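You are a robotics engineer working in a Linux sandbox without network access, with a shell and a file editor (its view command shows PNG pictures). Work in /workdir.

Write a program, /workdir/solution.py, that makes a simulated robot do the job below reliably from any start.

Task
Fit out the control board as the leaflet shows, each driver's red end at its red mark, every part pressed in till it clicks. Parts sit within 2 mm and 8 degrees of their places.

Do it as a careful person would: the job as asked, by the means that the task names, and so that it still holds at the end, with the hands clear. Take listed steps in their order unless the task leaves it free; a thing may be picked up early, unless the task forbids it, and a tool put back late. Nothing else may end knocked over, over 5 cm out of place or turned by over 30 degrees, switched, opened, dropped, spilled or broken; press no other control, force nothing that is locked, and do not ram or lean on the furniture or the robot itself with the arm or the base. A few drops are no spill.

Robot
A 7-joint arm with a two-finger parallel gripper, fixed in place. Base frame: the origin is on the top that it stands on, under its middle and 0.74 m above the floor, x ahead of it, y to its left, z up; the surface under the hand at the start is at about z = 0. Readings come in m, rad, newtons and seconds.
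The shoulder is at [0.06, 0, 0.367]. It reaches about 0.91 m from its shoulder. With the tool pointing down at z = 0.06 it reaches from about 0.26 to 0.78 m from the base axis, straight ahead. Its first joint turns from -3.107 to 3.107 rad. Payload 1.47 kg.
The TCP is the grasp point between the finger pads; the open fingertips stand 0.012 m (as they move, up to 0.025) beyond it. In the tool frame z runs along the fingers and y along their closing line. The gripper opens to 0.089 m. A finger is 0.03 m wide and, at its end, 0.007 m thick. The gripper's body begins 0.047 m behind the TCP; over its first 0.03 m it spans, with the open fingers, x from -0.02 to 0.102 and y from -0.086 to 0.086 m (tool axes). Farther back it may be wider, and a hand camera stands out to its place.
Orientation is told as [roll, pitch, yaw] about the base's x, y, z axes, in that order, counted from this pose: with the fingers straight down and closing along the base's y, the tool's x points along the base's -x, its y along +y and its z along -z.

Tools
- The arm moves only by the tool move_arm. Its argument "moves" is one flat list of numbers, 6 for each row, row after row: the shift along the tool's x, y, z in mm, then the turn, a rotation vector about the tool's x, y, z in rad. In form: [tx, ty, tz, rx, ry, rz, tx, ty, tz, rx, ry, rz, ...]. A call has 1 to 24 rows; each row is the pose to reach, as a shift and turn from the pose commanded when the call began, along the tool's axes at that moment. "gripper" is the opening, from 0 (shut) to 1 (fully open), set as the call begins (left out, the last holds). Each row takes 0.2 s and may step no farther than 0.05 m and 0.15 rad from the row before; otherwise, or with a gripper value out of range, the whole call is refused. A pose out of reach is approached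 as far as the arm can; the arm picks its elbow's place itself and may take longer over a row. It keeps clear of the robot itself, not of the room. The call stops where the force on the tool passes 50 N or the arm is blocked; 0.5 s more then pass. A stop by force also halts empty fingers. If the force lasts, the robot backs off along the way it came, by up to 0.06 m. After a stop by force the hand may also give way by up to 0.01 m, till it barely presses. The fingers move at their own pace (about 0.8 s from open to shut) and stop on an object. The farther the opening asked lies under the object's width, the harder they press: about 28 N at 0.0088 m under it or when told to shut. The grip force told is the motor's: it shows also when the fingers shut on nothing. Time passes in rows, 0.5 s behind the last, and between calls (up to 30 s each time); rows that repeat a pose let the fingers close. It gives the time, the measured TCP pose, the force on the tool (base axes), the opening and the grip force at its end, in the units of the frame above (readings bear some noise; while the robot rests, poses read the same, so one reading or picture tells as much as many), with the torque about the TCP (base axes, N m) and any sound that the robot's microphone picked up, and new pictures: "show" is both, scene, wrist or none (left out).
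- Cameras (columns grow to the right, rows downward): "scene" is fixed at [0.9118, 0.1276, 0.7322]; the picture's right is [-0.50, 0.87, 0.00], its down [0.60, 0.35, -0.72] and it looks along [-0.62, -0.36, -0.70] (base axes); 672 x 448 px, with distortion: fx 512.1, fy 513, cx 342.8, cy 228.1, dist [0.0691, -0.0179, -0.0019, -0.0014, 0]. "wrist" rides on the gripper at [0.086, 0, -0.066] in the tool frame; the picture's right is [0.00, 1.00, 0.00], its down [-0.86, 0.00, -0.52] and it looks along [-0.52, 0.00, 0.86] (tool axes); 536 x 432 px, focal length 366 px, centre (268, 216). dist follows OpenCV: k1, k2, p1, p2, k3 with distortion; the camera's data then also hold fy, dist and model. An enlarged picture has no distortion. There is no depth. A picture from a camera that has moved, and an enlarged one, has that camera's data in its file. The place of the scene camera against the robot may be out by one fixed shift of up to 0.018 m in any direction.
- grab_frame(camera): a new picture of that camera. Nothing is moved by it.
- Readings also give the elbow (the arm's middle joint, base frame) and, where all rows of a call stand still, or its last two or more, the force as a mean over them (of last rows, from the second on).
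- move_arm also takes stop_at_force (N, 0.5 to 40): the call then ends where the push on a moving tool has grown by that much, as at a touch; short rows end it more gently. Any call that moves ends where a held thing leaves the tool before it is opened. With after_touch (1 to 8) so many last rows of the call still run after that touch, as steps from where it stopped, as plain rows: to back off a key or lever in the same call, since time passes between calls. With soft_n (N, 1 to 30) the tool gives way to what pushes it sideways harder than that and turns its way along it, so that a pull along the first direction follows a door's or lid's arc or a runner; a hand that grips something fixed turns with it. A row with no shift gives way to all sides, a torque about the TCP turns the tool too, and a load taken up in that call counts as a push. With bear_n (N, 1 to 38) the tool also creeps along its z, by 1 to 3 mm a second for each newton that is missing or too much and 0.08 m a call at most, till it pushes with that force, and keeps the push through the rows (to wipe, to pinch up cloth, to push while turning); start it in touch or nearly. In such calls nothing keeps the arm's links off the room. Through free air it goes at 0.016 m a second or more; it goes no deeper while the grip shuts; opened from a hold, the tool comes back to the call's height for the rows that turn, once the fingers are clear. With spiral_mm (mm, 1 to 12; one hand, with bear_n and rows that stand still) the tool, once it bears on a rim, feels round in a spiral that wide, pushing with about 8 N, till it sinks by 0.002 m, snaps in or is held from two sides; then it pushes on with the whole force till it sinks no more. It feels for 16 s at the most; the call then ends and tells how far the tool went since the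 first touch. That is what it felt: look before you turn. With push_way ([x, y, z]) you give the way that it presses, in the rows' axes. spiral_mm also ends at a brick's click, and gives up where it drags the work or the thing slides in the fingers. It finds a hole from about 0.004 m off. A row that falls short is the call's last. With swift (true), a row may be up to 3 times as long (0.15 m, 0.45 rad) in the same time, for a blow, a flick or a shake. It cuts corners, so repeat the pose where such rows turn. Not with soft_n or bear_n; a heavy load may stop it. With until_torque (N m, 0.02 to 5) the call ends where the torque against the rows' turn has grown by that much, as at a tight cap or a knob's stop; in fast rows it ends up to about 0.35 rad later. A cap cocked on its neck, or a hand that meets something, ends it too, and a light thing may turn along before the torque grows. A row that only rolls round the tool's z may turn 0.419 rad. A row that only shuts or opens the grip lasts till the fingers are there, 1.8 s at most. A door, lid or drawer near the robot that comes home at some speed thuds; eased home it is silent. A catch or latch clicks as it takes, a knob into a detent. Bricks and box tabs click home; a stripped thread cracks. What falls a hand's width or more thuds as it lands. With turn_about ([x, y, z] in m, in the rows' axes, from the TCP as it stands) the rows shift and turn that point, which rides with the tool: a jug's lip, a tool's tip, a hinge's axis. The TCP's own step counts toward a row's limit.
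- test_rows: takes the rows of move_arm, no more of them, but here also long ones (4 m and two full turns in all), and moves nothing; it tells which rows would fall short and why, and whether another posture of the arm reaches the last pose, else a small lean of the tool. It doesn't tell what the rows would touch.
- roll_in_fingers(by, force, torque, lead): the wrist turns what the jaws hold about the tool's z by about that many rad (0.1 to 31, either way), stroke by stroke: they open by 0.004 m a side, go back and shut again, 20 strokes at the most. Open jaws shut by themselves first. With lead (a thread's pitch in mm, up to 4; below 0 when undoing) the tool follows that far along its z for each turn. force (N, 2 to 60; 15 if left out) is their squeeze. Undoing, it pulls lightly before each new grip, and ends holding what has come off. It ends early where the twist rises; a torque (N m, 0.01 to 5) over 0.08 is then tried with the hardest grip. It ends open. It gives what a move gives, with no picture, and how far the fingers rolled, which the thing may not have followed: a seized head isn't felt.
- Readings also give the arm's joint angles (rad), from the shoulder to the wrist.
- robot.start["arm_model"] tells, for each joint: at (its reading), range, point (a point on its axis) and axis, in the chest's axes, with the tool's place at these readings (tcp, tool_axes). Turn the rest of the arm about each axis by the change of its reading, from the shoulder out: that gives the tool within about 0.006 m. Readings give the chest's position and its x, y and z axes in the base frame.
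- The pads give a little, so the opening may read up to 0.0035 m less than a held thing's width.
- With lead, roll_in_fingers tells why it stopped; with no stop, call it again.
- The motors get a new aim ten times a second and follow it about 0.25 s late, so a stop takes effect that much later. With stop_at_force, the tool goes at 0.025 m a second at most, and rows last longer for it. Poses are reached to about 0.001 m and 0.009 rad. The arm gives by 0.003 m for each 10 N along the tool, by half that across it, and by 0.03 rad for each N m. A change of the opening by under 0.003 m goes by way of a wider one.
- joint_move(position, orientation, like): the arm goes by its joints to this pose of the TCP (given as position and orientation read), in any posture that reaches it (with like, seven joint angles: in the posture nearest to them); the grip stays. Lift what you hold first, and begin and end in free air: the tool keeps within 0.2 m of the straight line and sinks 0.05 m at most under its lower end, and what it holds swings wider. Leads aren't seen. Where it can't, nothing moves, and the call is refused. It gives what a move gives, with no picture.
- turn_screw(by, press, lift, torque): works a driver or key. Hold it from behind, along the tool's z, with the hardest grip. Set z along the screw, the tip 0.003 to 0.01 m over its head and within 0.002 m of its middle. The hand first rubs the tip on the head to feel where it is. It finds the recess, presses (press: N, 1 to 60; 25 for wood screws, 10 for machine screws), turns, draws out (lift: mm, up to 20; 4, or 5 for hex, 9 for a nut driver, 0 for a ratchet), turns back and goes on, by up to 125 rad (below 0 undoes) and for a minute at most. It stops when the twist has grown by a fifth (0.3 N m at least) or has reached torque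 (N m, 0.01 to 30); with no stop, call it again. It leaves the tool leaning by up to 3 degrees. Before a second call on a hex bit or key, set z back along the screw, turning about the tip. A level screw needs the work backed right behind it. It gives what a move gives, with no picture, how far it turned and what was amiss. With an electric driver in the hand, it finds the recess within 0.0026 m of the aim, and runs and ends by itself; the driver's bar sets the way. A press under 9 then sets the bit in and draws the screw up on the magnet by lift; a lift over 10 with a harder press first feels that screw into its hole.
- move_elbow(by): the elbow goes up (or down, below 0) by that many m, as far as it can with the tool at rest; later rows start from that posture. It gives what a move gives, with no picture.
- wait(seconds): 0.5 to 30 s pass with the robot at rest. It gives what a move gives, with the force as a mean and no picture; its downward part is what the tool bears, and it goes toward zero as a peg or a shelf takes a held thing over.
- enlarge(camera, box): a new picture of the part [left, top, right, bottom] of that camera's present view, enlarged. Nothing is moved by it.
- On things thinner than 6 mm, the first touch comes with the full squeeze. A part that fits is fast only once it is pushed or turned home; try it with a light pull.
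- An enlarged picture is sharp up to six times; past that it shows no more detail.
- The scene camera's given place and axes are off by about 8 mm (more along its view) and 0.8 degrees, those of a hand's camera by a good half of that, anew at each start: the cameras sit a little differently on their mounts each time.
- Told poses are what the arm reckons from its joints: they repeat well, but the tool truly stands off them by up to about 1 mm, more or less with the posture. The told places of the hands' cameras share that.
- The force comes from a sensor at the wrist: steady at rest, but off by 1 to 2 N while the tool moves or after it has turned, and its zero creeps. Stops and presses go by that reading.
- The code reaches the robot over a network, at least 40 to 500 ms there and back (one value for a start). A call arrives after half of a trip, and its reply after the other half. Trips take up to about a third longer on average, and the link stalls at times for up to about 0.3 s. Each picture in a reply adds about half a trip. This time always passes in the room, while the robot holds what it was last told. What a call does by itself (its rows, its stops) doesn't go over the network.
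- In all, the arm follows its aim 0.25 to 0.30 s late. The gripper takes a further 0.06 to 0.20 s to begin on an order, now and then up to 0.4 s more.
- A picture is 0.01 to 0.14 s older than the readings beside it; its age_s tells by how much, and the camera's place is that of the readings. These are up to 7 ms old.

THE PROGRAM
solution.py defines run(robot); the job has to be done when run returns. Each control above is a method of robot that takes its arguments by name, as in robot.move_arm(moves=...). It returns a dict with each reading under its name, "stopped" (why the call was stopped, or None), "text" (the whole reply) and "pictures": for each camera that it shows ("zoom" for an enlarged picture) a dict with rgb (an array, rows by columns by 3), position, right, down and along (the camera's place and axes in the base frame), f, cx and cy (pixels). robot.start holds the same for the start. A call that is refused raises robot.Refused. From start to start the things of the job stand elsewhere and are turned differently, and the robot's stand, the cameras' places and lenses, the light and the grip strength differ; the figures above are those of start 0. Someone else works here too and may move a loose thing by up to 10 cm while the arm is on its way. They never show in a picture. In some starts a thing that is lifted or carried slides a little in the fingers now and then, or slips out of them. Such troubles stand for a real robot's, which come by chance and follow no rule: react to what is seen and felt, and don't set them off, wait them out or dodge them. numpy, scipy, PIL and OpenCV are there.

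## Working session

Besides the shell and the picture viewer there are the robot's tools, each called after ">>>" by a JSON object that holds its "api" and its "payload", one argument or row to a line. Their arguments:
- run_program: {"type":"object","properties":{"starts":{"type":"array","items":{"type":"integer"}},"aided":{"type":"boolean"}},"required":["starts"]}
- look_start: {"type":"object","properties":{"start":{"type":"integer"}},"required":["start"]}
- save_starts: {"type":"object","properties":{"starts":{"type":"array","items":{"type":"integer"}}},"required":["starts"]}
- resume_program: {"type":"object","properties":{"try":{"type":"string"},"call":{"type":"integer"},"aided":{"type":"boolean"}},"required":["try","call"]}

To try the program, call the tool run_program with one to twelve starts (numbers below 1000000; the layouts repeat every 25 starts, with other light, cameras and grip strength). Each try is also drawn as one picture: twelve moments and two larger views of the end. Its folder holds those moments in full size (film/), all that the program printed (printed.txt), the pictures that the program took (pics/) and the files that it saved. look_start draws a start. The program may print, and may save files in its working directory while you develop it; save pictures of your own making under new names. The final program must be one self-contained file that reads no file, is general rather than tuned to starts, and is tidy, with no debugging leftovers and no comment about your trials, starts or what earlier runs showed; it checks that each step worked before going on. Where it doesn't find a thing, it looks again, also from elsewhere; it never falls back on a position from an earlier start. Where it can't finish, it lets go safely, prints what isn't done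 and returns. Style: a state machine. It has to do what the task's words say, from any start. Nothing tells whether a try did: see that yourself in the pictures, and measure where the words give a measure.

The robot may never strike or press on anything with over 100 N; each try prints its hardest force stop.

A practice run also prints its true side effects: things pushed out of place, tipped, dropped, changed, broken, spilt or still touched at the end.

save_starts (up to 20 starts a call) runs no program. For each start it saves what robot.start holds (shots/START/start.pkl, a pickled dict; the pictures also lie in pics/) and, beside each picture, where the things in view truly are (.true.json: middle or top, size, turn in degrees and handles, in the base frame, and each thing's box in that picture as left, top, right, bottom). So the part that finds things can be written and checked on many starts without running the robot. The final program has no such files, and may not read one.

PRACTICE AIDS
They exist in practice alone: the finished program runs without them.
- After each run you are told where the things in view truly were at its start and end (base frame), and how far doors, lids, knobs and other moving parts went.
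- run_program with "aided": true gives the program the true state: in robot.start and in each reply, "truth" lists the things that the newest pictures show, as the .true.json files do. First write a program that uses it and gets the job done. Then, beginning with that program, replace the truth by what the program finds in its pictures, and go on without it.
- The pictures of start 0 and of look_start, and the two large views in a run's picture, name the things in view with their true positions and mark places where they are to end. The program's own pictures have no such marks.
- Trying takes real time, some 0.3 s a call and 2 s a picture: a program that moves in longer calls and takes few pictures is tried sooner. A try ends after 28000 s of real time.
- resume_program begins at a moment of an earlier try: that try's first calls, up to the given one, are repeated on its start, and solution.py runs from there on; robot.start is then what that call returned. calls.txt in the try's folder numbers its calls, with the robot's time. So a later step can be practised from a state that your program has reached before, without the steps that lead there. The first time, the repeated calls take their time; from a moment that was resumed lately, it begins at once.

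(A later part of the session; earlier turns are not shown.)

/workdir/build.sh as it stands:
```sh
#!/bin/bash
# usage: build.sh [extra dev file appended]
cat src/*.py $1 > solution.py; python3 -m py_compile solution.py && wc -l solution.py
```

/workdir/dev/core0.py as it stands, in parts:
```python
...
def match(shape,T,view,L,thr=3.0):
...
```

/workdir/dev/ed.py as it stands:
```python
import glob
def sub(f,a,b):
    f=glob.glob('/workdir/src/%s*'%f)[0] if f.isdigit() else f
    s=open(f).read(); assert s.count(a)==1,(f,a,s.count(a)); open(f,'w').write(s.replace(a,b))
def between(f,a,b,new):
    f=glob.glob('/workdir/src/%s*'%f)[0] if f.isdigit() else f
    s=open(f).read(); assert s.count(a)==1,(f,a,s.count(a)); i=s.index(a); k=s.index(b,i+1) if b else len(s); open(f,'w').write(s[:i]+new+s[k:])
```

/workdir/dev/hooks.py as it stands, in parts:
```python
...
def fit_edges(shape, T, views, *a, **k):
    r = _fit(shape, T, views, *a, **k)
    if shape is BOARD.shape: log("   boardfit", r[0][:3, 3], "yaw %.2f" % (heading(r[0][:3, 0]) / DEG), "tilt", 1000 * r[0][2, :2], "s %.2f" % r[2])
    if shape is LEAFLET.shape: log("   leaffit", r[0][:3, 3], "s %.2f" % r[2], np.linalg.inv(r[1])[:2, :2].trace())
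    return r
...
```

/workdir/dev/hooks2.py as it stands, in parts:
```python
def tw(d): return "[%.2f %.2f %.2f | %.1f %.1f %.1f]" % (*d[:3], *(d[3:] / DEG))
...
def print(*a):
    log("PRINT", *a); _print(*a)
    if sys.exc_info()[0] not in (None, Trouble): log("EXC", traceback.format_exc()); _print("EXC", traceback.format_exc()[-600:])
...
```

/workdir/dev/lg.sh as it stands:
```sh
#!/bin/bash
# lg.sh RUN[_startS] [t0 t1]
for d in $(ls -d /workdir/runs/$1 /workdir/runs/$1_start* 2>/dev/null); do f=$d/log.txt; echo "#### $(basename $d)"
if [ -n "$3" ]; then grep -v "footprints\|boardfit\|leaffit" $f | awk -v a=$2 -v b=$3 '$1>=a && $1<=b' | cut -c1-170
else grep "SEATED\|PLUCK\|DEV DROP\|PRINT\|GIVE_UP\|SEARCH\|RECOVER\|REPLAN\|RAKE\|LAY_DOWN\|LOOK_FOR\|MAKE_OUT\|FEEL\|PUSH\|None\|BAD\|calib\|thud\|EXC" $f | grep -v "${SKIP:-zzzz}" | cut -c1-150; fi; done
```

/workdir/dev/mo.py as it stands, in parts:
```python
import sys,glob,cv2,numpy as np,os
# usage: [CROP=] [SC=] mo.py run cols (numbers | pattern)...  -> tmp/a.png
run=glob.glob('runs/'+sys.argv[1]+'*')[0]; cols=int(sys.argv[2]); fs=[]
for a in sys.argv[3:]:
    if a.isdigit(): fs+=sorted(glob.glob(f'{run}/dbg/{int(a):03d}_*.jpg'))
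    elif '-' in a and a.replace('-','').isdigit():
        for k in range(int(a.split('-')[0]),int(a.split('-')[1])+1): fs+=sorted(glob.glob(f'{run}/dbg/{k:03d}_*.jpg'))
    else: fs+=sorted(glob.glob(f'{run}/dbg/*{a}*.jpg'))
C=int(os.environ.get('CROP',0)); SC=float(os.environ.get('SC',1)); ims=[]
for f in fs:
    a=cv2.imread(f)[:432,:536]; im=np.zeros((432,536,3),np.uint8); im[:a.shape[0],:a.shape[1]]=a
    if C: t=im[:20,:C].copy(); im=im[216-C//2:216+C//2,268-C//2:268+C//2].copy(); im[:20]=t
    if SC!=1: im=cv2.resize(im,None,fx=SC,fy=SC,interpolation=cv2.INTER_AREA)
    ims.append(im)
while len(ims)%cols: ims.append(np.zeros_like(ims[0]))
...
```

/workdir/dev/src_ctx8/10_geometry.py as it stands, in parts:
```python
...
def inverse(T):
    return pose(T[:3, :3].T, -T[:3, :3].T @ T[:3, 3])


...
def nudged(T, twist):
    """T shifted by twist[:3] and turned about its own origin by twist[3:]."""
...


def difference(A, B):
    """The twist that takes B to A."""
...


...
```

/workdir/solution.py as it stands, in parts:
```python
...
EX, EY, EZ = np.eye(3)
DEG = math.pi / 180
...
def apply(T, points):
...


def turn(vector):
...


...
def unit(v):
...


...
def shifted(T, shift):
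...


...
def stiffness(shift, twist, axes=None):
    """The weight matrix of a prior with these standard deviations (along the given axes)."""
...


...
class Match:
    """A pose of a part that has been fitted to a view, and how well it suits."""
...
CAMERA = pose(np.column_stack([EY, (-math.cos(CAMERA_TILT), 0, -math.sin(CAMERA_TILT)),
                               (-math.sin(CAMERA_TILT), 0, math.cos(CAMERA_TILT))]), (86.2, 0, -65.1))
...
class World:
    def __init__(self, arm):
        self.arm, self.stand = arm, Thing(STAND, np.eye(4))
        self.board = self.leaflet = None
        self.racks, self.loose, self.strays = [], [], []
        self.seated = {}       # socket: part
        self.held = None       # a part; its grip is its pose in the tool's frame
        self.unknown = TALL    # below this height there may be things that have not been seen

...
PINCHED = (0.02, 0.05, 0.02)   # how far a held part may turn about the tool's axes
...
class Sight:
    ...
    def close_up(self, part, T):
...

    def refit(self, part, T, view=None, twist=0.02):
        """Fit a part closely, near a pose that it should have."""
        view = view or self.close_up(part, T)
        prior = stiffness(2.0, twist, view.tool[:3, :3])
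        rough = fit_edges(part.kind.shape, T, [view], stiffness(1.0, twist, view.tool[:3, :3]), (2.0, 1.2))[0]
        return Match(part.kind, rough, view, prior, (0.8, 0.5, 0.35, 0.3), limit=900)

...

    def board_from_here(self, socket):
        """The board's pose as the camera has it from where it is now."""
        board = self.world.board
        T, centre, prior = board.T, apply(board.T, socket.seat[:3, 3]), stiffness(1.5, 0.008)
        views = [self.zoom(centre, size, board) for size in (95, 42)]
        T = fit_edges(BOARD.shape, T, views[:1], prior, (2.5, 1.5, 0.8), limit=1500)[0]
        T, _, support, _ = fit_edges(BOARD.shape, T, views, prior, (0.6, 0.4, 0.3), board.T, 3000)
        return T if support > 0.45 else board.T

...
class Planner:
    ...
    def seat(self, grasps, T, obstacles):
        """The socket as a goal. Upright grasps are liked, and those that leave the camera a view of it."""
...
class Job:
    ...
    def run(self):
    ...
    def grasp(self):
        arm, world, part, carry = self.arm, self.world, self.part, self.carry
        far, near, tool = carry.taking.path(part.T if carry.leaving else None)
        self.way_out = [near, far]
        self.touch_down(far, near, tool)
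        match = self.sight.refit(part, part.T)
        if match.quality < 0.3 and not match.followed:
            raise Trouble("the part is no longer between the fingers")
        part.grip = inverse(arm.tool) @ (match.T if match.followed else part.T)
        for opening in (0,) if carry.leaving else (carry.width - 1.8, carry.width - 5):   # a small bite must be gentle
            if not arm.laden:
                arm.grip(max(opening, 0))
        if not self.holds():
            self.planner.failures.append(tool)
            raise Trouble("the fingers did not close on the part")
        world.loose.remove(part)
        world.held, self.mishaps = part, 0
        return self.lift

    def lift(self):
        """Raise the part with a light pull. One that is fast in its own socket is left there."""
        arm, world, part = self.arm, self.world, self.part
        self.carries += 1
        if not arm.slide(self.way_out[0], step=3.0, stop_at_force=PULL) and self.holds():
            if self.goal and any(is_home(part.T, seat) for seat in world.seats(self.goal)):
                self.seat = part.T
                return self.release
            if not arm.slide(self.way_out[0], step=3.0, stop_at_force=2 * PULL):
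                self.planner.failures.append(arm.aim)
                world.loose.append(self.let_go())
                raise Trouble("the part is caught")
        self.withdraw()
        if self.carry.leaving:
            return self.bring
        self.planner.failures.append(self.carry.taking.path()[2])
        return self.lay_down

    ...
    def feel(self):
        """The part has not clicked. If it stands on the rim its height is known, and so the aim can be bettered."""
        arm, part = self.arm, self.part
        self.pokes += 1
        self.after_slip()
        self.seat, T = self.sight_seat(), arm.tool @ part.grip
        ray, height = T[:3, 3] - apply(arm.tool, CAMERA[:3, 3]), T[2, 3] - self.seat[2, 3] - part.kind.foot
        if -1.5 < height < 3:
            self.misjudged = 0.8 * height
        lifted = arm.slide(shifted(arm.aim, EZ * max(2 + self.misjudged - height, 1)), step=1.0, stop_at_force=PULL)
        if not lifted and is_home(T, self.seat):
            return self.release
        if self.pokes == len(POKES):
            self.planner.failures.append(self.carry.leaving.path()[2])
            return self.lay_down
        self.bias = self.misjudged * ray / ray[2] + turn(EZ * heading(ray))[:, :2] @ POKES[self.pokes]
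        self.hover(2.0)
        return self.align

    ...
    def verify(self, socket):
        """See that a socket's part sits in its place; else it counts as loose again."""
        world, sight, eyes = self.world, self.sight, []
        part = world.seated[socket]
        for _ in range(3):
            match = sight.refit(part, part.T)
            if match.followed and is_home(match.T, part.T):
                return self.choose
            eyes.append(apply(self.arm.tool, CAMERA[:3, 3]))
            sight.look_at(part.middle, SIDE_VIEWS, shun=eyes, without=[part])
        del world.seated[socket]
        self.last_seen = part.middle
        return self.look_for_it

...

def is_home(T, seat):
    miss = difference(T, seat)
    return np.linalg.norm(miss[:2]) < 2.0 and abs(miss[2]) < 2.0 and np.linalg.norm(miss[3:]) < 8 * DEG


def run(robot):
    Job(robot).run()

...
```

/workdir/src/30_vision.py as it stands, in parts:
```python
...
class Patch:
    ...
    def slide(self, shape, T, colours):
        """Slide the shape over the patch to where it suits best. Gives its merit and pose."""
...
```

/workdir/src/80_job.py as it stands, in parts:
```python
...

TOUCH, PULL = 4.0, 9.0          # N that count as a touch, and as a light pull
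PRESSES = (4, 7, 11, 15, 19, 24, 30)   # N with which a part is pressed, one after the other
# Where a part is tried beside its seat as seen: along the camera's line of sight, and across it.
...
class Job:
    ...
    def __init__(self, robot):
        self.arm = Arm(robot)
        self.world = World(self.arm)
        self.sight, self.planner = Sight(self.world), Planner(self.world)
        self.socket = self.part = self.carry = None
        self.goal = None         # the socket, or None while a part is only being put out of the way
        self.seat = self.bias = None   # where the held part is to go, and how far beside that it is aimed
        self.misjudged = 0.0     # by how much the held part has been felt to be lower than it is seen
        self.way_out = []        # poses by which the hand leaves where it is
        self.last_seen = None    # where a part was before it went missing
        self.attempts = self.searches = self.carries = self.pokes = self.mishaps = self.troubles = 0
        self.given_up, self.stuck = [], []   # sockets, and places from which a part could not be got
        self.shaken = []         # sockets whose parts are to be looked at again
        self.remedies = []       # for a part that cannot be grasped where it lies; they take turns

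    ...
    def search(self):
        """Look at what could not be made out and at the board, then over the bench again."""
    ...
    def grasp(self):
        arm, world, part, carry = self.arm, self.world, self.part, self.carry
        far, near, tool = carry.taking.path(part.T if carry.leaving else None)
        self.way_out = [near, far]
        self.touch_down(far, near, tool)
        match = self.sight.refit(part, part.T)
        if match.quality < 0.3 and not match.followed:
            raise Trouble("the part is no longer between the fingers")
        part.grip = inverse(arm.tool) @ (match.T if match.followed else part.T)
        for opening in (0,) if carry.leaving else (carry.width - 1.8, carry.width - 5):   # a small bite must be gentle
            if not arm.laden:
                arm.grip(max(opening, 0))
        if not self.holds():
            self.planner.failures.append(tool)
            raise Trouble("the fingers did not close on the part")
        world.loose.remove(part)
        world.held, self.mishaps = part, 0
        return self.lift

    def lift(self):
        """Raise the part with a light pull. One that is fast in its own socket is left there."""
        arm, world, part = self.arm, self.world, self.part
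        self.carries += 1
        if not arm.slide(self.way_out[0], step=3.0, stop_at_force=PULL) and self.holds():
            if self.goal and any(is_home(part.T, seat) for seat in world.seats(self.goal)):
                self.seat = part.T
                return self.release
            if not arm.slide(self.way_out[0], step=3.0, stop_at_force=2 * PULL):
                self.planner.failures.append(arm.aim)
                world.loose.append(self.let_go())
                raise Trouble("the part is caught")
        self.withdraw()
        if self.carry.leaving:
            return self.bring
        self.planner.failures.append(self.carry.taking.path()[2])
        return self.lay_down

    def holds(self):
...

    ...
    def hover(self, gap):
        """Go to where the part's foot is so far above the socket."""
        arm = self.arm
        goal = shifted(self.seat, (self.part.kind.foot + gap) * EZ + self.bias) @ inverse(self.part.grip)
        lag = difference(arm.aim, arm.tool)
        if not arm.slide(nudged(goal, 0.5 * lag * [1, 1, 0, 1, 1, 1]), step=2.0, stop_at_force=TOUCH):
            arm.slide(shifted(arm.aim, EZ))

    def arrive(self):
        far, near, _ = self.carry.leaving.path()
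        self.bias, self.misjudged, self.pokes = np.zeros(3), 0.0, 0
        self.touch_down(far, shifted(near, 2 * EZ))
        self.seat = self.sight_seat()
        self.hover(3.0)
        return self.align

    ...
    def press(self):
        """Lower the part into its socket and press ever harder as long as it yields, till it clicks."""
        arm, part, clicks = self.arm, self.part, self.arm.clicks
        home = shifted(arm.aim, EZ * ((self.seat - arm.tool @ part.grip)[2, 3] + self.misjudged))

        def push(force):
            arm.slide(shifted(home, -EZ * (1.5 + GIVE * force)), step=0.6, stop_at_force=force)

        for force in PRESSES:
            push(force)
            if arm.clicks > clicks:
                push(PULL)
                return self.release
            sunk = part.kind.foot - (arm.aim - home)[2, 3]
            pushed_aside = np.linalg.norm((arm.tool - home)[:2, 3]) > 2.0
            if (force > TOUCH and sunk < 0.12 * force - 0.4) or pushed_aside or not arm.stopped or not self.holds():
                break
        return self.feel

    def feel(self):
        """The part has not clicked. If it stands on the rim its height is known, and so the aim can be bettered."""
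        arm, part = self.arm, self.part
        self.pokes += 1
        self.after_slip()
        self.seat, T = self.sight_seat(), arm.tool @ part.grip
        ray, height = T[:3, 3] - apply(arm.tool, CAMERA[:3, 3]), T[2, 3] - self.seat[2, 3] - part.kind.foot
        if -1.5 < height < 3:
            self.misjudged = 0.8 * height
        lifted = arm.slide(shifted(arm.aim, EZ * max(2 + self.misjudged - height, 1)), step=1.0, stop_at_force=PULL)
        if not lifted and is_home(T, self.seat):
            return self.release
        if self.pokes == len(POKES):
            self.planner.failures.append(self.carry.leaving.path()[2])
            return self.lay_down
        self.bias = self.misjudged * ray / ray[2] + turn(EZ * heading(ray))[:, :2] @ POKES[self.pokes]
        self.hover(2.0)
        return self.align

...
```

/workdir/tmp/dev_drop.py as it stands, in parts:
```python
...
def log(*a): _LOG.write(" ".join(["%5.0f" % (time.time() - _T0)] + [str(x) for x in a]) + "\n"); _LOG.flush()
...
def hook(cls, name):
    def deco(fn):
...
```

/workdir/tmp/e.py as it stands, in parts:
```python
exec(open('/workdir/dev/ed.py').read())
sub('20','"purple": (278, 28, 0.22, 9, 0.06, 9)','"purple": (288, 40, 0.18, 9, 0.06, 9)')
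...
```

```bash
cd /workdir && export OMP_NUM_THREADS=1 OPENBLAS_NUM_THREADS=1 && python3 - <<'E'
exec(open('/workdir/dev/ed.py').read())
sub('80','''TOUCH, PULL = 4.0, 9.0          # N that count as a touch, and as a light pull
''','''TOUCH, PULL, TUG = 4.0, 9.0, 22.0   # N that count as a touch, as a light pull and as a firm one
''')
sub('80','''        part.grip = inverse(arm.tool) @ (match.T if match.followed else part.T)
''','''        planned, seen = inverse(carry.taking.grasp), inverse(arm.tool) @ (match.T if match.followed else part.T)
        part.grip = nudged(planned, difference(seen, planned) * [1, 0, 1, 0, 1, 0])   # the fingers centre and square it
''')
sub('80','''        """Raise the part with a light pull. One that is fast in its own socket is left there."""''','''        """Raise the part. One that is fast in its own socket is left there."""''')
sub('80','''        if not arm.slide(self.way_out[0], step=3.0, stop_at_force=PULL) and self.holds():
''','''        pull = PULL if self.goal in self.clicked else TUG
        if not arm.slide(self.way_out[0], step=3.0, stop_at_force=pull) and self.holds():
''')
sub('80','''            if not arm.slide(self.way_out[0], step=3.0, stop_at_force=2 * PULL):''','''            if not arm.slide(self.way_out[0], step=3.0, stop_at_force=TUG):''')
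sub('80','''        self.shaken = []         # sockets whose parts are to be looked at again
''','''        self.clicked, self.shaken = [], []   # sockets whose parts have clicked, and those to be looked at again
''')
sub('80','''        self.misjudged = 0.0     #''','''        self.lags = []           # by how much the arm has missed its aims over the socket
        self.misjudged = 0.0     #''')
sub('80','''        lag = difference(arm.aim, arm.tool)
        if not arm.slide(nudged(goal, 0.5 * lag * [1, 1, 0, 1, 1, 1]), step=2.0, stop_at_force=TOUCH):
''','''        self.lags.append(difference(arm.aim, arm.tool) * [1, 1, 0, 1, 1, 1])
        if not arm.slide(nudged(goal, sum(self.lags) / (len(self.lags) + 0.7)), step=2.0, stop_at_force=TOUCH):
''')
sub('80','''        self.bias, self.misjudged, self.pokes = np.zeros(3), 0.0, 0
''','''        self.bias, self.lags, self.misjudged, self.pokes = np.zeros(3), [], 0.0, 0
''')
sub('80','''        arm, part, clicks = self.arm, self.part, self.arm.clicks
''','''        arm, part, clicks, start = self.arm, self.part, self.arm.clicks, self.arm.tool
''')
sub('80','''                push(PULL)
''','''                self.clicked.append(self.socket)
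                push(PULL)
''')
sub('80','np.linalg.norm((arm.tool - home)[:2, 3]) > 2.0','np.linalg.norm((arm.tool - start)[:2, 3]) > 2.2')
sub('80','step=1.0, stop_at_force=PULL)\n        if not lifted','step=1.0, stop_at_force=TUG)\n        if not lifted')
open('dev/hooks2.py','a').write('''
@hook(Job, "hover")
def _(old, self, gap):
    old(self, gap); log("   LAG", tw(self.lags[-1]))
''')
E
grep -h "CLICK\|PRESS [0-9]" runs/025_start47/log.txt | cut -c1-90 | head -70; SKIP="calib\|SEATED.*pokes 0" dev/lg.sh 025 | grep -v "^ *[0-9]* *! " | head -70
```

```text
  215    PRESS 4 at [-0.07 -0.06 0.08 | 0.2 -0.0 0.1] w 10.8
  216    PRESS 9.0 at [-0.07 -0.06 0.08 | 0.2 -0.0 0.1] w 10.8
  216 CLICK X cam 90 [-0.07 -0.06 0.08 | 0.2 -0.0 0.1] pokes 0
  257    PRESS 4 at [-0.02 0.43 0.51 | 0.2 0.6 -0.1] w 14.1
  259    PRESS 9.0 at [-0.02 0.43 0.51 | 0.2 0.6 -0.1] w 14.1
  259 CLICK Y cam -1 [-0.02 0.43 0.51 | 0.2 0.6 -0.1] pokes 0
  305    PRESS 4 at [0.04 0.39 0.32 | 0.2 -0.1 -0.0] w 14.1
  307    PRESS 9.0 at [0.12 0.39 0.32 | 0.2 -0.0 -0.0] w 14.1
  307 CLICK Z cam -1 [0.12 0.39 0.32 | 0.2 -0.0 -0.0] pokes 0
  350    PRESS 4 at [0.13 0.71 0.48 | -0.3 -0.4 -0.3] w 14.1
  352    PRESS 9.0 at [0.13 0.71 0.48 | -0.3 -0.4 -0.3] w 14.1
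  352 CLICK E0 cam -180 [0.13 0.71 0.48 | -0.3 -0.4 -0.3] pokes 0
  390    PRESS 4 at [-0.08 0.22 0.39 | -0.1 0.4 -0.1] w 14.1
  392    PRESS 9.0 at [-0.10 0.22 0.29 | -0.1 -0.1 -0.1] w 14.1
  392 CLICK E1 cam -1 [-0.10 0.22 0.29 | -0.1 -0.1 -0.1] pokes 0
  464 == PRESS 20 A t435
  467    PRESS 4 at [-0.30 0.22 5.49 | -0.0 0.2 0.1] w 19.2
  469    PRESS 7 at [-0.42 0.22 5.19 | -0.0 0.2 -0.0] w 19.2
  472    PRESS 11 at [-0.96 0.52 3.07 | -0.7 0.2 0.3] w 19.2
  476    PRESS 15 at [-0.82 0.36 -0.33 | -0.2 0.2 0.1] w 19.2
  477    PRESS 9.0 at [-0.80 0.30 -0.35 | -0.3 0.2 0.2] w 19.2
  477 CLICK 20 A cam 90 [0.80 -0.30 -0.35 | 0.3 -0.2 0.2] pokes 0
  553 == PRESS 10 A t535
  554    PRESS 4 at [-0.48 0.05 5.76 | 0.0 -0.2 -0.2] w 18.8
  556    PRESS 7 at [-0.55 -0.10 4.16 | 0.0 -0.1 -0.2] w 18.8
  558    PRESS 11 at [-0.63 0.04 3.06 | 0.0 -0.2 -0.2] w 18.8
  562    PRESS 15 at [-0.63 0.04 -0.08 | -0.2 -0.2 -0.2] w 18.8
  563    PRESS 9.0 at [-0.73 0.01 0.01 | -0.3 -0.0 -0.2] w 18.8
  563 CLICK 10 A cam 89 [0.73 -0.01 0.01 | 0.3 0.0 -0.2] pokes 0
  607    PRESS 4 at [0.15 1.18 5.37 | 0.3 0.2 0.3] w 13.1
  609    PRESS 7 at [0.01 1.32 4.87 | 0.3 0.2 0.3] w 13.1
  611    PRESS 11 at [0.01 1.18 4.07 | 0.3 0.2 0.3] w 13.1
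  614    PRESS 15 at [0.08 1.25 2.67 | 0.3 0.2 0.3] w 13.1
  617    PRESS 19 at [0.10 1.09 -0.93 | 0.5 0.3 0.4] w 13.1
  618    PRESS 9.0 at [0.16 1.10 -0.93 | 0.5 0.2 0.4] w 13.1
  618 CLICK HOT END cam -88 [0.16 1.10 -0.93 | 0.5 0.2 0.4] pokes 0
  655    PRESS 4 at [1.00 0.65 5.04 | 0.1 -0.3 0.0] w 14.8
  656    PRESS 7 at [0.79 0.58 4.54 | 0.1 -0.3 0.0] w 14.8
  658    PRESS 11 at [0.79 0.30 3.24 | 0.1 -0.3 0.1] w 14.8
  660    PRESS 15 at [1.07 0.58 2.34 | 0.1 -0.3 0.1] w 14.8
  663    PRESS 19 at [1.02 0.53 -1.26 | -0.0 -0.2 0.1] w 14.8
  664    PRESS 9.0 at [1.02 0.53 -1.26 | -0.0 -0.2 0.1] w 14.8
  664 CLICK FAN cam 180 [1.02 0.53 -1.26 | -0.0 -0.2 0.1] pokes 0
  691 == PRESS 24 V IN t710
  693    PRESS 4 at [-0.56 0.32 5.67 | 0.2 -0.0 -0.1] w 14.8
  694    PRESS 7 at [-0.55 0.27 5.27 | 0.1 -0.0 -0.1] w 14.8
  695    PRESS 11 at [-0.62 0.19 4.97 | 0.1 -0.0 -0.1] w 14.8
  697    PRESS 15 at [-0.33 0.34 3.27 | 0.1 -0.0 -0.1] w 14.8
  699    PRESS 19 at [-0.46 0.34 -0.53 | 0.1 -0.0 -0.1] w 14.8
  700    PRESS 9.0 at [-0.46 0.34 -0.53 | 0.1 -0.0 -0.1] w 14.8
  700 CLICK 24 V IN cam -0 [-0.46 0.34 -0.53 | 0.1 -0.0 -0.1] pokes 0
  734    PRESS 4 at [-0.10 0.11 5.01 | -0.4 0.1 0.3] w 12.7
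  735    PRESS 7 at [-0.10 0.11 4.61 | -0.4 0.1 0.2] w 12.7
  736    PRESS 11 at [-0.01 -0.03 2.71 | -0.4 0.2 0.2] w 12.7
  739    PRESS 15 at [-0.15 0.19 -0.19 | -0.4 0.1 0.2] w 12.7
  740    PRESS 9.0 at [-0.15 0.19 -0.19 | -0.4 0.1 0.2] w 12.7
  740 CLICK RELAY cam 2 [-0.15 0.19 -0.19 | -0.4 0.1 0.2] pokes 0
  773    PRESS 4 at [0.27 0.16 6.08 | 0.0 0.2 0.1] w 8.7
  775    PRESS 7 at [0.35 0.26 4.58 | 0.1 0.2 0.1] w 8.7
  778    PRESS 11 at [0.51 0.24 0.38 | 0.1 0.2 0.1] w 8.7
  780    PRESS 9.0 at [0.51 0.24 0.38 | 0.1 0.2 0.1] w 8.7
  780 CLICK USB cam 0 [0.52 0.23 0.38 | 0.1 0.2 0.1] pokes 0
#### 025_start26
  446 == REPLAN 20 A t420
  527 == REPLAN 10 A t508
  574 == REPLAN HOT END t560
  621 == REPLAN FAN t614
  772 PRINT All parts are fitted.
#### 025_start35
  250 == REPLAN Y t179
  343 == REPLAN E0 t264
  459 == REPLAN 20 A t389
  544 == REPLAN 10 A t476
  635 == REPLAN FAN t581
  642 PRINT Trouble: the arm did not get through (the held thing left the tool; the commanded pose is now the measured one).
  642 == RECOVER FAN t590
  642 == LOOK_FOR_IT FAN t590
  670 == REPLAN FAN t625
  842 == REPLAN USB t841
  865 PRINT All parts are fitted.
#### 025_start42
  516   plan red fuse None 0.7s
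  516 == RAKE 10 A t513
  560 == REPLAN 10 A t568
  565 == REPLAN 10 A t568
  865 PRINT All parts are fitted.
#### 025_start43
  260 == REPLAN Y t198
  291 == FEEL Y t227
  317 == FEEL Y t252
  330 SEATED Y pokes 2 carries 1 [-0.47 -0.16 1.32 | -0.8 0.2 1.5] True
  578 PRINT Trouble: the arm did not get through (the held thing left the tool; the commanded pose is now the measured one).
  578 == RECOVER 10 A t537
  579 == LOOK_FOR_IT 10 A t538
  612 PRINT Trouble: the arm did not get through (the held thing left the tool; the commanded pose is now the measured one).
  612 == RECOVER 10 A t573
  612 == LOOK_FOR_IT 10 A t574
  708 == REPLAN HOT END t699
  900 == FEEL USB t940
  913 == FEEL USB t954
  926 == FEEL USB t967
  937 == FEEL USB t979
  948 == FEEL USB t992
  972 SEATED USB pokes 5 carries 1 [-0.50 -1.47 0.54 | -2.1 1.2 0.5] True
  973 PRINT All parts are fitted.
#### 025_start47
  760 == REPLAN USB t808
  784 PRINT All parts are fitted.
#### 025_start48
  133 == REPLAN X t97
  177 == REPLAN Y t143
  186 == REPLAN Y t151
  227 == REPLAN Z t196
  275 PRINT Trouble: the part has slipped out of the fingers.
  275 == RECOVER E0 t248
  276 == LOOK_FOR_IT E0 t250
  307 == REPLAN E0 t282
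  312 PRINT Trouble: the arm did not get through (the held thing left the tool; the commanded pose is now the measured one).
  312 == RECOVER E0 t287
  313 == LOOK_FOR_IT E0 t288
  385 == REPLAN E0 t344
  450 == REPLAN E0 t421
  497 == REPLAN E1 t471
  541 == REPLAN 20 A t521
  619 == REPLAN 10 A t608
  699 == REPLAN HOT END t705
  747 == REPLAN FAN t764
  795 == REPLAN 24 V IN t820
  843 == REPLAN RELAY t881
  884 == REPLAN USB t935
  902   grip #399 q 0.45 s 0.61 BAD change [0.00 0.00 0.00 | 0.0 0.0 0.0] w 8.8 OFF [-0.89 0.47 11.65 | 0.2 -0.0 0.2]
  902 == LAY_DOWN USB t951
```

```bash
cd /workdir && cat > dev/pokes.py <<'E'
import glob,re,sys,collections
st=collections.defaultdict(list)
for f in sorted(glob.glob('runs/%s/log.txt'%sys.argv[1])):
    w=None; bad=0; s=[]
    for l in open(f):
        if m:=re.search(r' grip #\d+ q \S+ s (\S+) (BAD)?.* w (\S+)',l): w=round(float(m[3])); bad+=bool(m[2]); s.append(float(m[1]))
        if m:=re.search(r'SEATED (.*) pokes (\d+) carries (\d+)',l):
            k={'X':'drv','Y':'drv','Z':'drv','E0':'gold','E1':'gold','20 A':'fuse','10 A':'fuse','HOT END':'narrow','FAN':'narrow'}.get(m[1],m[1])
            st[k,w].append((int(m[2]),bad,min(s))); bad=0; s=[]
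for k in sorted(st): v=st[k]; print(k,len(v),'pokes',sorted(p for p,_,_ in v if p),'bad',sum(b for _,b,_ in v),'min s',sorted(x for *_,x in v)[:4])
E
python3 dev/pokes.py '02[1-5]*'; dev/lg.sh 025_start48 880 990 | grep -v "board here" | head -50; python3 dev/mo.py 025_start48 4 360 361 371 399
```

```text
('24 V IN', 15) 21 pokes [] bad 0 min s [0.4, 0.61, 0.62, 0.71]
('24 V IN', 23) 9 pokes [] bad 1 min s [0.53, 0.54, 0.61, 0.63]
('RELAY', 13) 25 pokes [] bad 0 min s [0.59, 0.7, 0.7, 0.72]
('RELAY', 29) 4 pokes [] bad 0 min s [0.79, 0.79, 0.8, 0.83]
('USB', 9) 26 pokes [5] bad 2 min s [0.24, 0.43, 0.48, 0.51]
('USB', 18) 3 pokes [] bad 0 min s [0.6, 0.83, 0.85]
('drv', 11) 35 pokes [] bad 0 min s [0.6, 0.73, 0.81, 0.81]
('drv', 14) 62 pokes [2] bad 0 min s [0.42, 0.44, 0.65, 0.67]
('fuse', 5) 5 pokes [3] bad 0 min s [0.0, 0.52, 0.65, 0.68]
('fuse', 19) 55 pokes [2] bad 1 min s [0.35, 0.46, 0.71, 0.72]
('gold', 11) 6 pokes [] bad 0 min s [0.76, 0.76, 0.83, 0.85]
('gold', 14) 60 pokes [] bad 1 min s [0.15, 0.25, 0.25, 0.64]
('narrow', 13) 31 pokes [] bad 0 min s [0.0, 0.21, 0.44, 0.61]
('narrow', 15) 32 pokes [] bad 0 min s [0.0, 0.29, 0.3, 0.31]
#### 025_start48
  880   refit #350 q 0.57 s 0.87 [0.08 0.22 0.10 | -0.7 0.5 -0.0]
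  882    fingers 0.0 -> 8.8 F [-0.1 -0.2  0. ] 28.2
  884 == BRING USB t935
  884   grip #351 q 0.60 s 0.92  change [-0.63 -0.14 0.52 | -0.0 -0.1 0.0] w 8.8 
  884 == REPLAN USB t935
  885   plan stick w8.8 slant -1>1 final True to [ 160. -478.   24.] grip [-2.2  0.1 37.4] 0.4s
  885 == BRING USB t935
  886   grip #352 q 0.59 s 0.92  change [-0.10 -0.01 0.23 | -0.1 0.4 0.0] w 8.8 
  889   grip #353 q 0.51 s 0.95  change [0.23 0.03 -0.32 | 0.0 0.2 0.0] w 8.8 
  892 == ALIGN USB t944
  894   grip #356 q 0.50 s 0.89  change [-0.04 0.00 0.07 | 0.1 0.0 -0.0] w 8.8 OFF [-0.40 0.06 12.25 | 0.0 -0.1 -0.2]
  896   grip #373 q 0.40 s 0.51  change [-0.08 -0.66 0.22 | 0.1 0.6 0.0] w 8.8 OFF [-1.01 0.07 10.94 | -0.0 0.5 -0.3]
  899   grip #382 q 0.44 s 0.69  change [-0.02 -0.13 0.16 | -0.0 0.6 0.1] w 8.8 OFF [-0.79 -0.14 10.59 | -0.0 1.0 0.2]
  902   grip #399 q 0.45 s 0.61 BAD change [0.00 0.00 0.00 | 0.0 0.0 0.0] w 8.8 OFF [-0.89 0.47 11.65 | 0.2 -0.0 0.2]
  902 == LAY_DOWN USB t951
  911    ! t972 [ -10.3 -425.4   48.2] F [-0.1 -0.1  0.3] stopped in row 23: force
  913 == LOOK_FOR_IT USB t976
  916   #400 id stick mid [ -11.  -424.7   21.9] yaw 89 tilt 0 q 0.82 s 0.92 (free 0.81 0.85 low 3.8) rest d 314 0.9s
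  916 #401 scan: loose 1 racks 4 strays 2
  917 #402 scan: loose 1 racks 4 strays 2
  917 == INSPECT USB t983
  920   #403 id stick mid [ -10.8 -424.9   21.8] yaw 90 tilt 0 q 0.85 s 0.92 (free 0.86 0.93 low -0.2) rest d 173 1.0s
  920 #404 scan: loose 1 racks 4 strays 2
  921   plan stick w8.8 slant 0>0 final True to [ 160. -478.   24.] grip [ 0.   0.  37.9] 0.6s
  921 == REACH USB t985
  922   refit #405 q 0.85 s 0.90 [0.18 -0.00 0.08 | 0.4 -0.2 -0.2]
  924   refit #406 q 0.56 s 0.93 [-0.43 -0.31 0.22 | 0.8 0.1 0.1]
  925    fingers 0.0 -> 9.2 F [-0.2  0.1  0.3] 28.3
  927 == BRING USB t1000
  927   grip #407 q 0.48 s 0.95  change [-0.12 0.06 0.37 | -0.1 0.5 -0.0] w 9.2 
  927 == REPLAN USB t1000
  927   plan stick w8.8 slant -1>1 final True to [ 160. -478.   24.] grip [-1.7 -0.  36.6] 0.4s
  927 == BRING USB t1000
  928   grip #408 q 0.47 s 0.94  change [-0.13 -0.01 0.21 | -0.0 0.3 -0.0] w 9.2 
  930   grip #409 q 0.52 s 0.96  change [0.08 0.04 -0.11 | 0.0 0.3 -0.0] w 8.8 
  933 == ALIGN USB t1007
  935   grip #412 q 0.51 s 0.90  change [-0.04 -0.03 0.05 | 0.0 0.0 -0.0] w 8.8 OFF [-1.10 0.39 11.82 | -0.1 0.2 -0.0]
  936   grip #413 q 0.52 s 0.91  change [-0.07 -0.01 0.31 | -0.1 0.8 0.0] w 8.8 OFF [-1.10 0.19 10.63 | -0.0 1.0 -0.0]
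  937   grip #414 q 0.50 s 0.84  change [0.02 -0.05 -0.18 | -0.1 -0.6 -0.0] w 8.8 OFF [-0.63 0.26 10.78 | 0.2 -0.7 0.0]
  938   grip #415 q 0.49 s 0.83  change [-0.02 0.02 0.17 | -0.1 0.6 0.0] w 8.8 OFF [-0.77 0.29 10.49 | 0.2 0.6 -0.0]
  939 == PRESS USB t1013
  940    PRESS 4 at [1.45 -0.48 9.05 | -0.1 0.1 -0.1] w 8.8
  942    PRESS 7 at [1.17 -0.29 5.54 | -0.0 0.2 -0.1] w 8.8
  944    ! t1022 [ 159.9 -478.7   61.4] F [-0.1  0.2  0.5] heard: snap stopped in row 16: force
  944    PRESS 11 at [1.26 -0.60 0.94 | -0.0 0.2 -0.1] w 8.8
  945    PRESS 9.0 at [1.23 -0.67 1.05 | -0.2 0.1 -0.0] w 8.8
  945 CLICK USB cam -0 [-1.23 0.67 1.05 | 0.2 -0.1 -0.0] pokes 0
  945 == RELEASE USB t1024
  947   refit #416 q 0.83 s 0.84 [0.05 -2.48 3.35 | 1.0 -0.5 -0.0]
```

```bash
cd /workdir && python3 dev/mo.py 025_start48 4 356 357 373 399 412 415 416 417; dev/lg.sh 025_start48 945 990
```

```text
#### 025_start48
  945    PRESS 9.0 at [1.23 -0.67 1.05 | -0.2 0.1 -0.0] w 8.8
  945 CLICK USB cam -0 [-1.23 0.67 1.05 | 0.2 -0.1 -0.0] pokes 0
  945 == RELEASE USB t1024
  947   refit #416 q 0.83 s 0.84 [0.05 -2.48 3.35 | 1.0 -0.5 -0.0]
  949   refit #417 q 0.74 s 0.67 [1.53 -1.07 0.26 | -0.7 -2.5 0.3]
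  950   #418 board here [-0.07 0.04 -0.36 | 0.0 -0.0 -0.1]
  950 SEATED USB pokes 0 carries 2 [-1.11 -1.59 0.62 | -2.5 0.7 0.4] True
  950 == FINISH USB t1030
  951 PRINT All parts are fitted.
```

View /workdir/tmp/a.png

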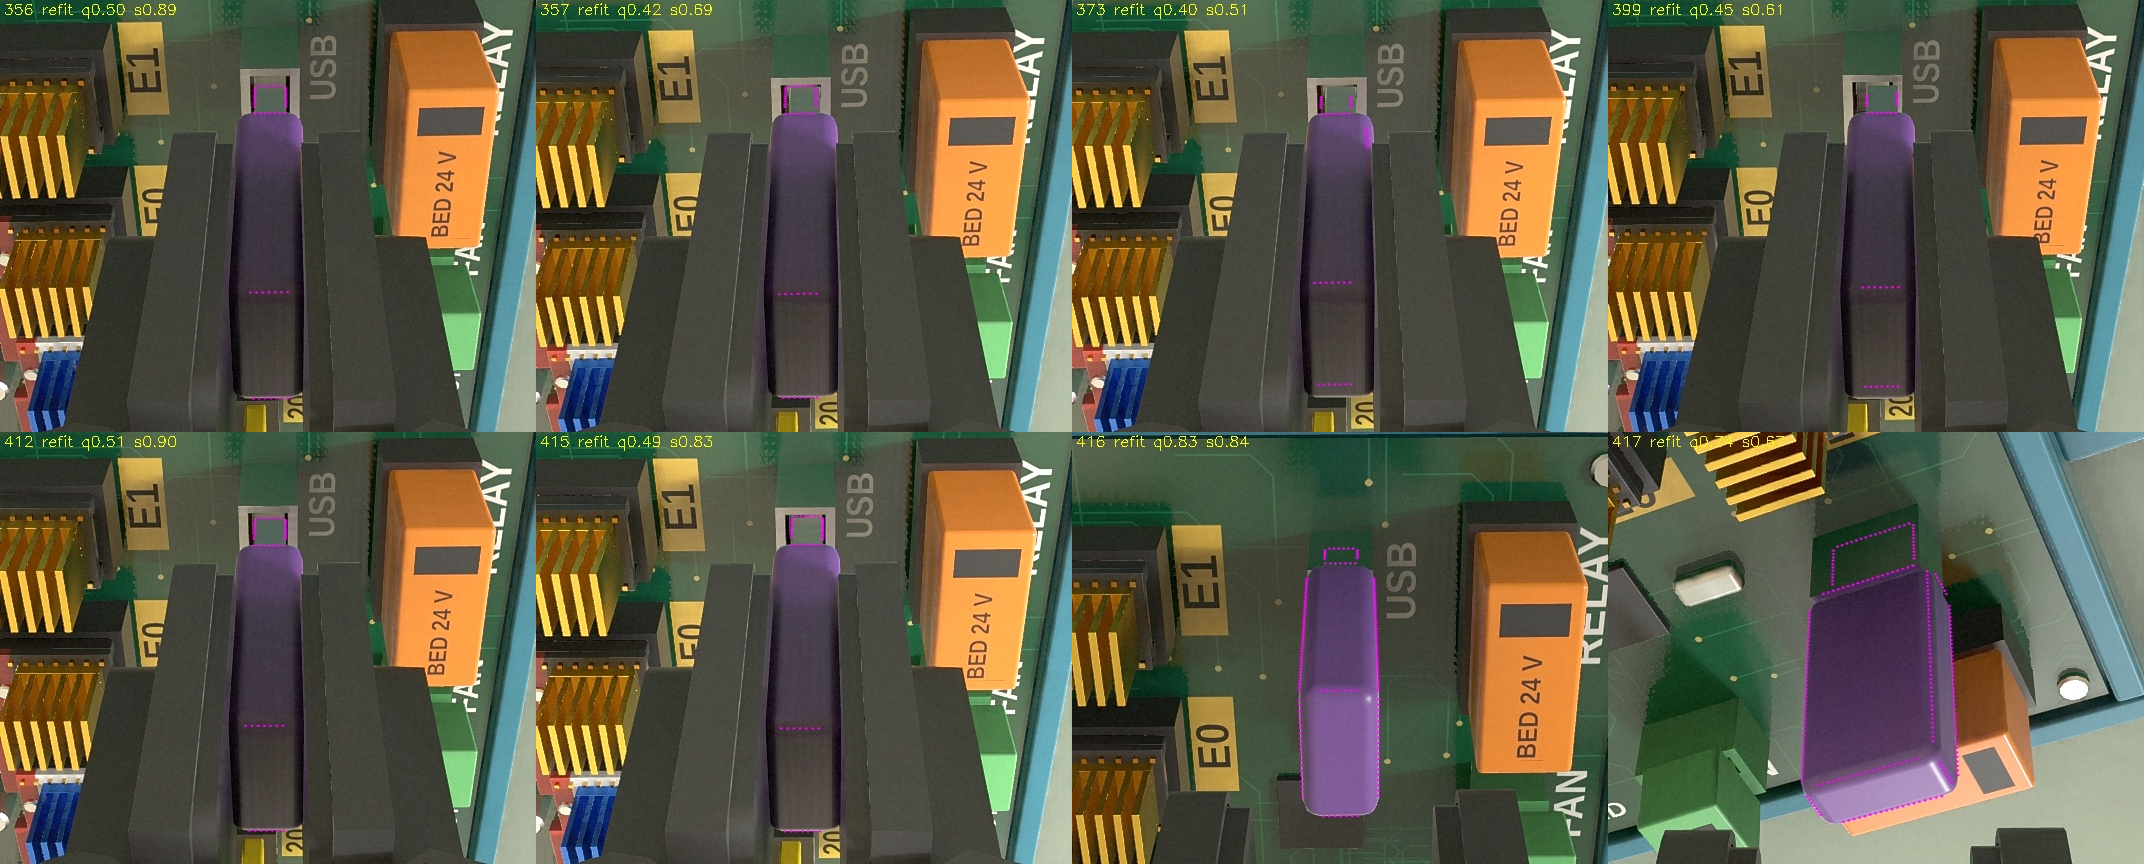

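```bash
cd /workdir && export OMP_NUM_THREADS=1 OPENBLAS_NUM_THREADS=1 && python3 - <<'E'
exec(open('/workdir/dev/ed.py').read())
between('60','''    def refit(self''','''    def board_from_here''','''    def refit(self, part, T, view=None, twist=0.02, play=2.0):
        """Fit a part closely, near a pose that it should have. The play is that along the closing line."""
        view = view or self.close_up(part, T)
        firm, slack = (stiffness((shift, min(shift, play), shift), twist, view.tool[:3, :3]) for shift in (1.0, 2.0))
        rough = fit_edges(part.kind.shape, T, [view], firm, (2.0, 1.2))[0]
        return Match(part.kind, rough, view, slack, (0.8, 0.5, 0.35, 0.3), limit=900)

    def measure_grip(self):
        """Find how the held part sits between the fingers, where it may have slid. Tells whether it was made out."""
        part = self.world.held
        view = self.close_up(part, self.arm.tool @ part.grip)

        def slid(shift):
            return self.refit(part, view.tool @ shifted(part.grip, shift), view, PINCHED, part.play)

        match = slid(np.zeros(3))
        for distance, enough in ((2.5, 0.8), (5.0, 0.7)):
            if match.support < enough:
                other = max((slid(turn(EY * angle) @ (distance * EZ)) for angle in np.arange(8) * math.pi / 4),
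                            key=lambda m: m.found)
                match = other if other.found > 1.15 * match.found and other.support > match.support + 0.1 else match
        if match.support > 0.55:
            part.grip = inverse(view.tool) @ match.T
        if match.support > 0.8:
            part.play = 0.02   # from one finger toward the other it cannot slide
        return match.support > 0.55

    def is_home(self, T, seat):
        """Whether a part is seen to be in a seat. Its distance from the camera is less certain than its bearing."""
        miss, ray = difference(T, seat), unit(seat[:3, 3] - apply(self.arm.tool, CAMERA[:3, 3]))
        return np.linalg.norm(np.cross(miss[:3], ray)) < 2 and abs(miss[:3] @ ray) < 5 and np.linalg.norm(miss[3:]) < 8 * DEG

''')
between('80','def is_home','def run(robot)','')
sub('80','any(is_home(part.T, seat)','any(self.sight.is_home(part.T, seat)')
sub('80','lifted and is_home','lifted and self.sight.is_home')
sub('80','followed and is_home','followed and sight.is_home')
sub('80','world.held, self.mishaps = part, 0','world.held, part.play, self.mishaps = part, 1.0, 0')
sub('50','''        self.held = None       # a part; its grip is its pose in the tool's frame''','''        self.held = None       # a part; its grip is its pose in the tool's frame, its play the doubt along y''')
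E
./build.sh "dev/hooks.py dev/hooks2.py"; cat dev/griptest.py | head -30; grep -n "is_home" solution.py
```

```text
2474 solution.py
exec(open('/workdir/dev/replay.py').read())
import re,collections
# replay measure_grip over logged sequences, carrying the grip on from the grasp
def seqs(run):
    out=[];prev=0;cur=None
    for l in open(rundir(run)+'/log.txt'):
        if 'fingers 0.0 ->' in l: cur=[]; out.append(cur)
        m=re.search(r'#(\d+)',l)
        if m:
            n=int(m[1])
            if ' grip #' in l and cur is not None: cur.append(prev+1)
            prev=n
    return [s for s in out if s]
for run in sys.argv[1:]:
    txt=[];S=Sight.__new__(Sight); S.world=R(); S.arm=R(); sup=[]
    for s in seqs(run):
        part=None
        for n in s[:8]:
            v,d=load(run,n)
            if 'guess' not in d: continue
            if part is None: part=Thing(KINDS[d['kind']],None); part.grip=inverse(v.tool)@d['guess']; first='*'
            S.world.held=part; S.arm.tool=v.tool; S.close_up=lambda *a:v; g=part.grip; ms=[]
            S.refit=lambda *a,**k:(ms.append(Sight.refit(S,*a,**k)),ms[-1])[1]
            ok=S.measure_grip(); dd=difference(part.grip,g); sup.append(ms[0].support)
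            chosen=[i for i,m in enumerate(ms) if np.allclose(inverse(v.tool)@m.T,part.grip)]
            if not ok or np.linalg.norm(dd[:3])>1.5 or np.linalg.norm(dd[3:])>3*DEG or ms[0].support<0.62 or chosen!=[0] and chosen[0]:
                txt.append(f"#{n}{first} {d['kind']} "+'%.2f>%.2f'%(ms[0].support,ms[chosen[0]].support if chosen else max(m.support for m in ms))+(' BAD' if not ok else ' %d:%.1f,%.1f,%.1f/%.0f'%(chosen[0],*dd[:3],dd[4]/DEG)))
            first=''
    print(run,len(sup),'; '.join(txt),flush=True)
1185:    def is_home(self, T, seat):
2093:            if self.goal and any(self.sight.is_home(part.T, seat) for seat in world.seats(self.goal)):
2251:        if not lifted and self.sight.is_home(T, self.seat):
2273:            if match.followed and sight.is_home(match.T, part.T):
```

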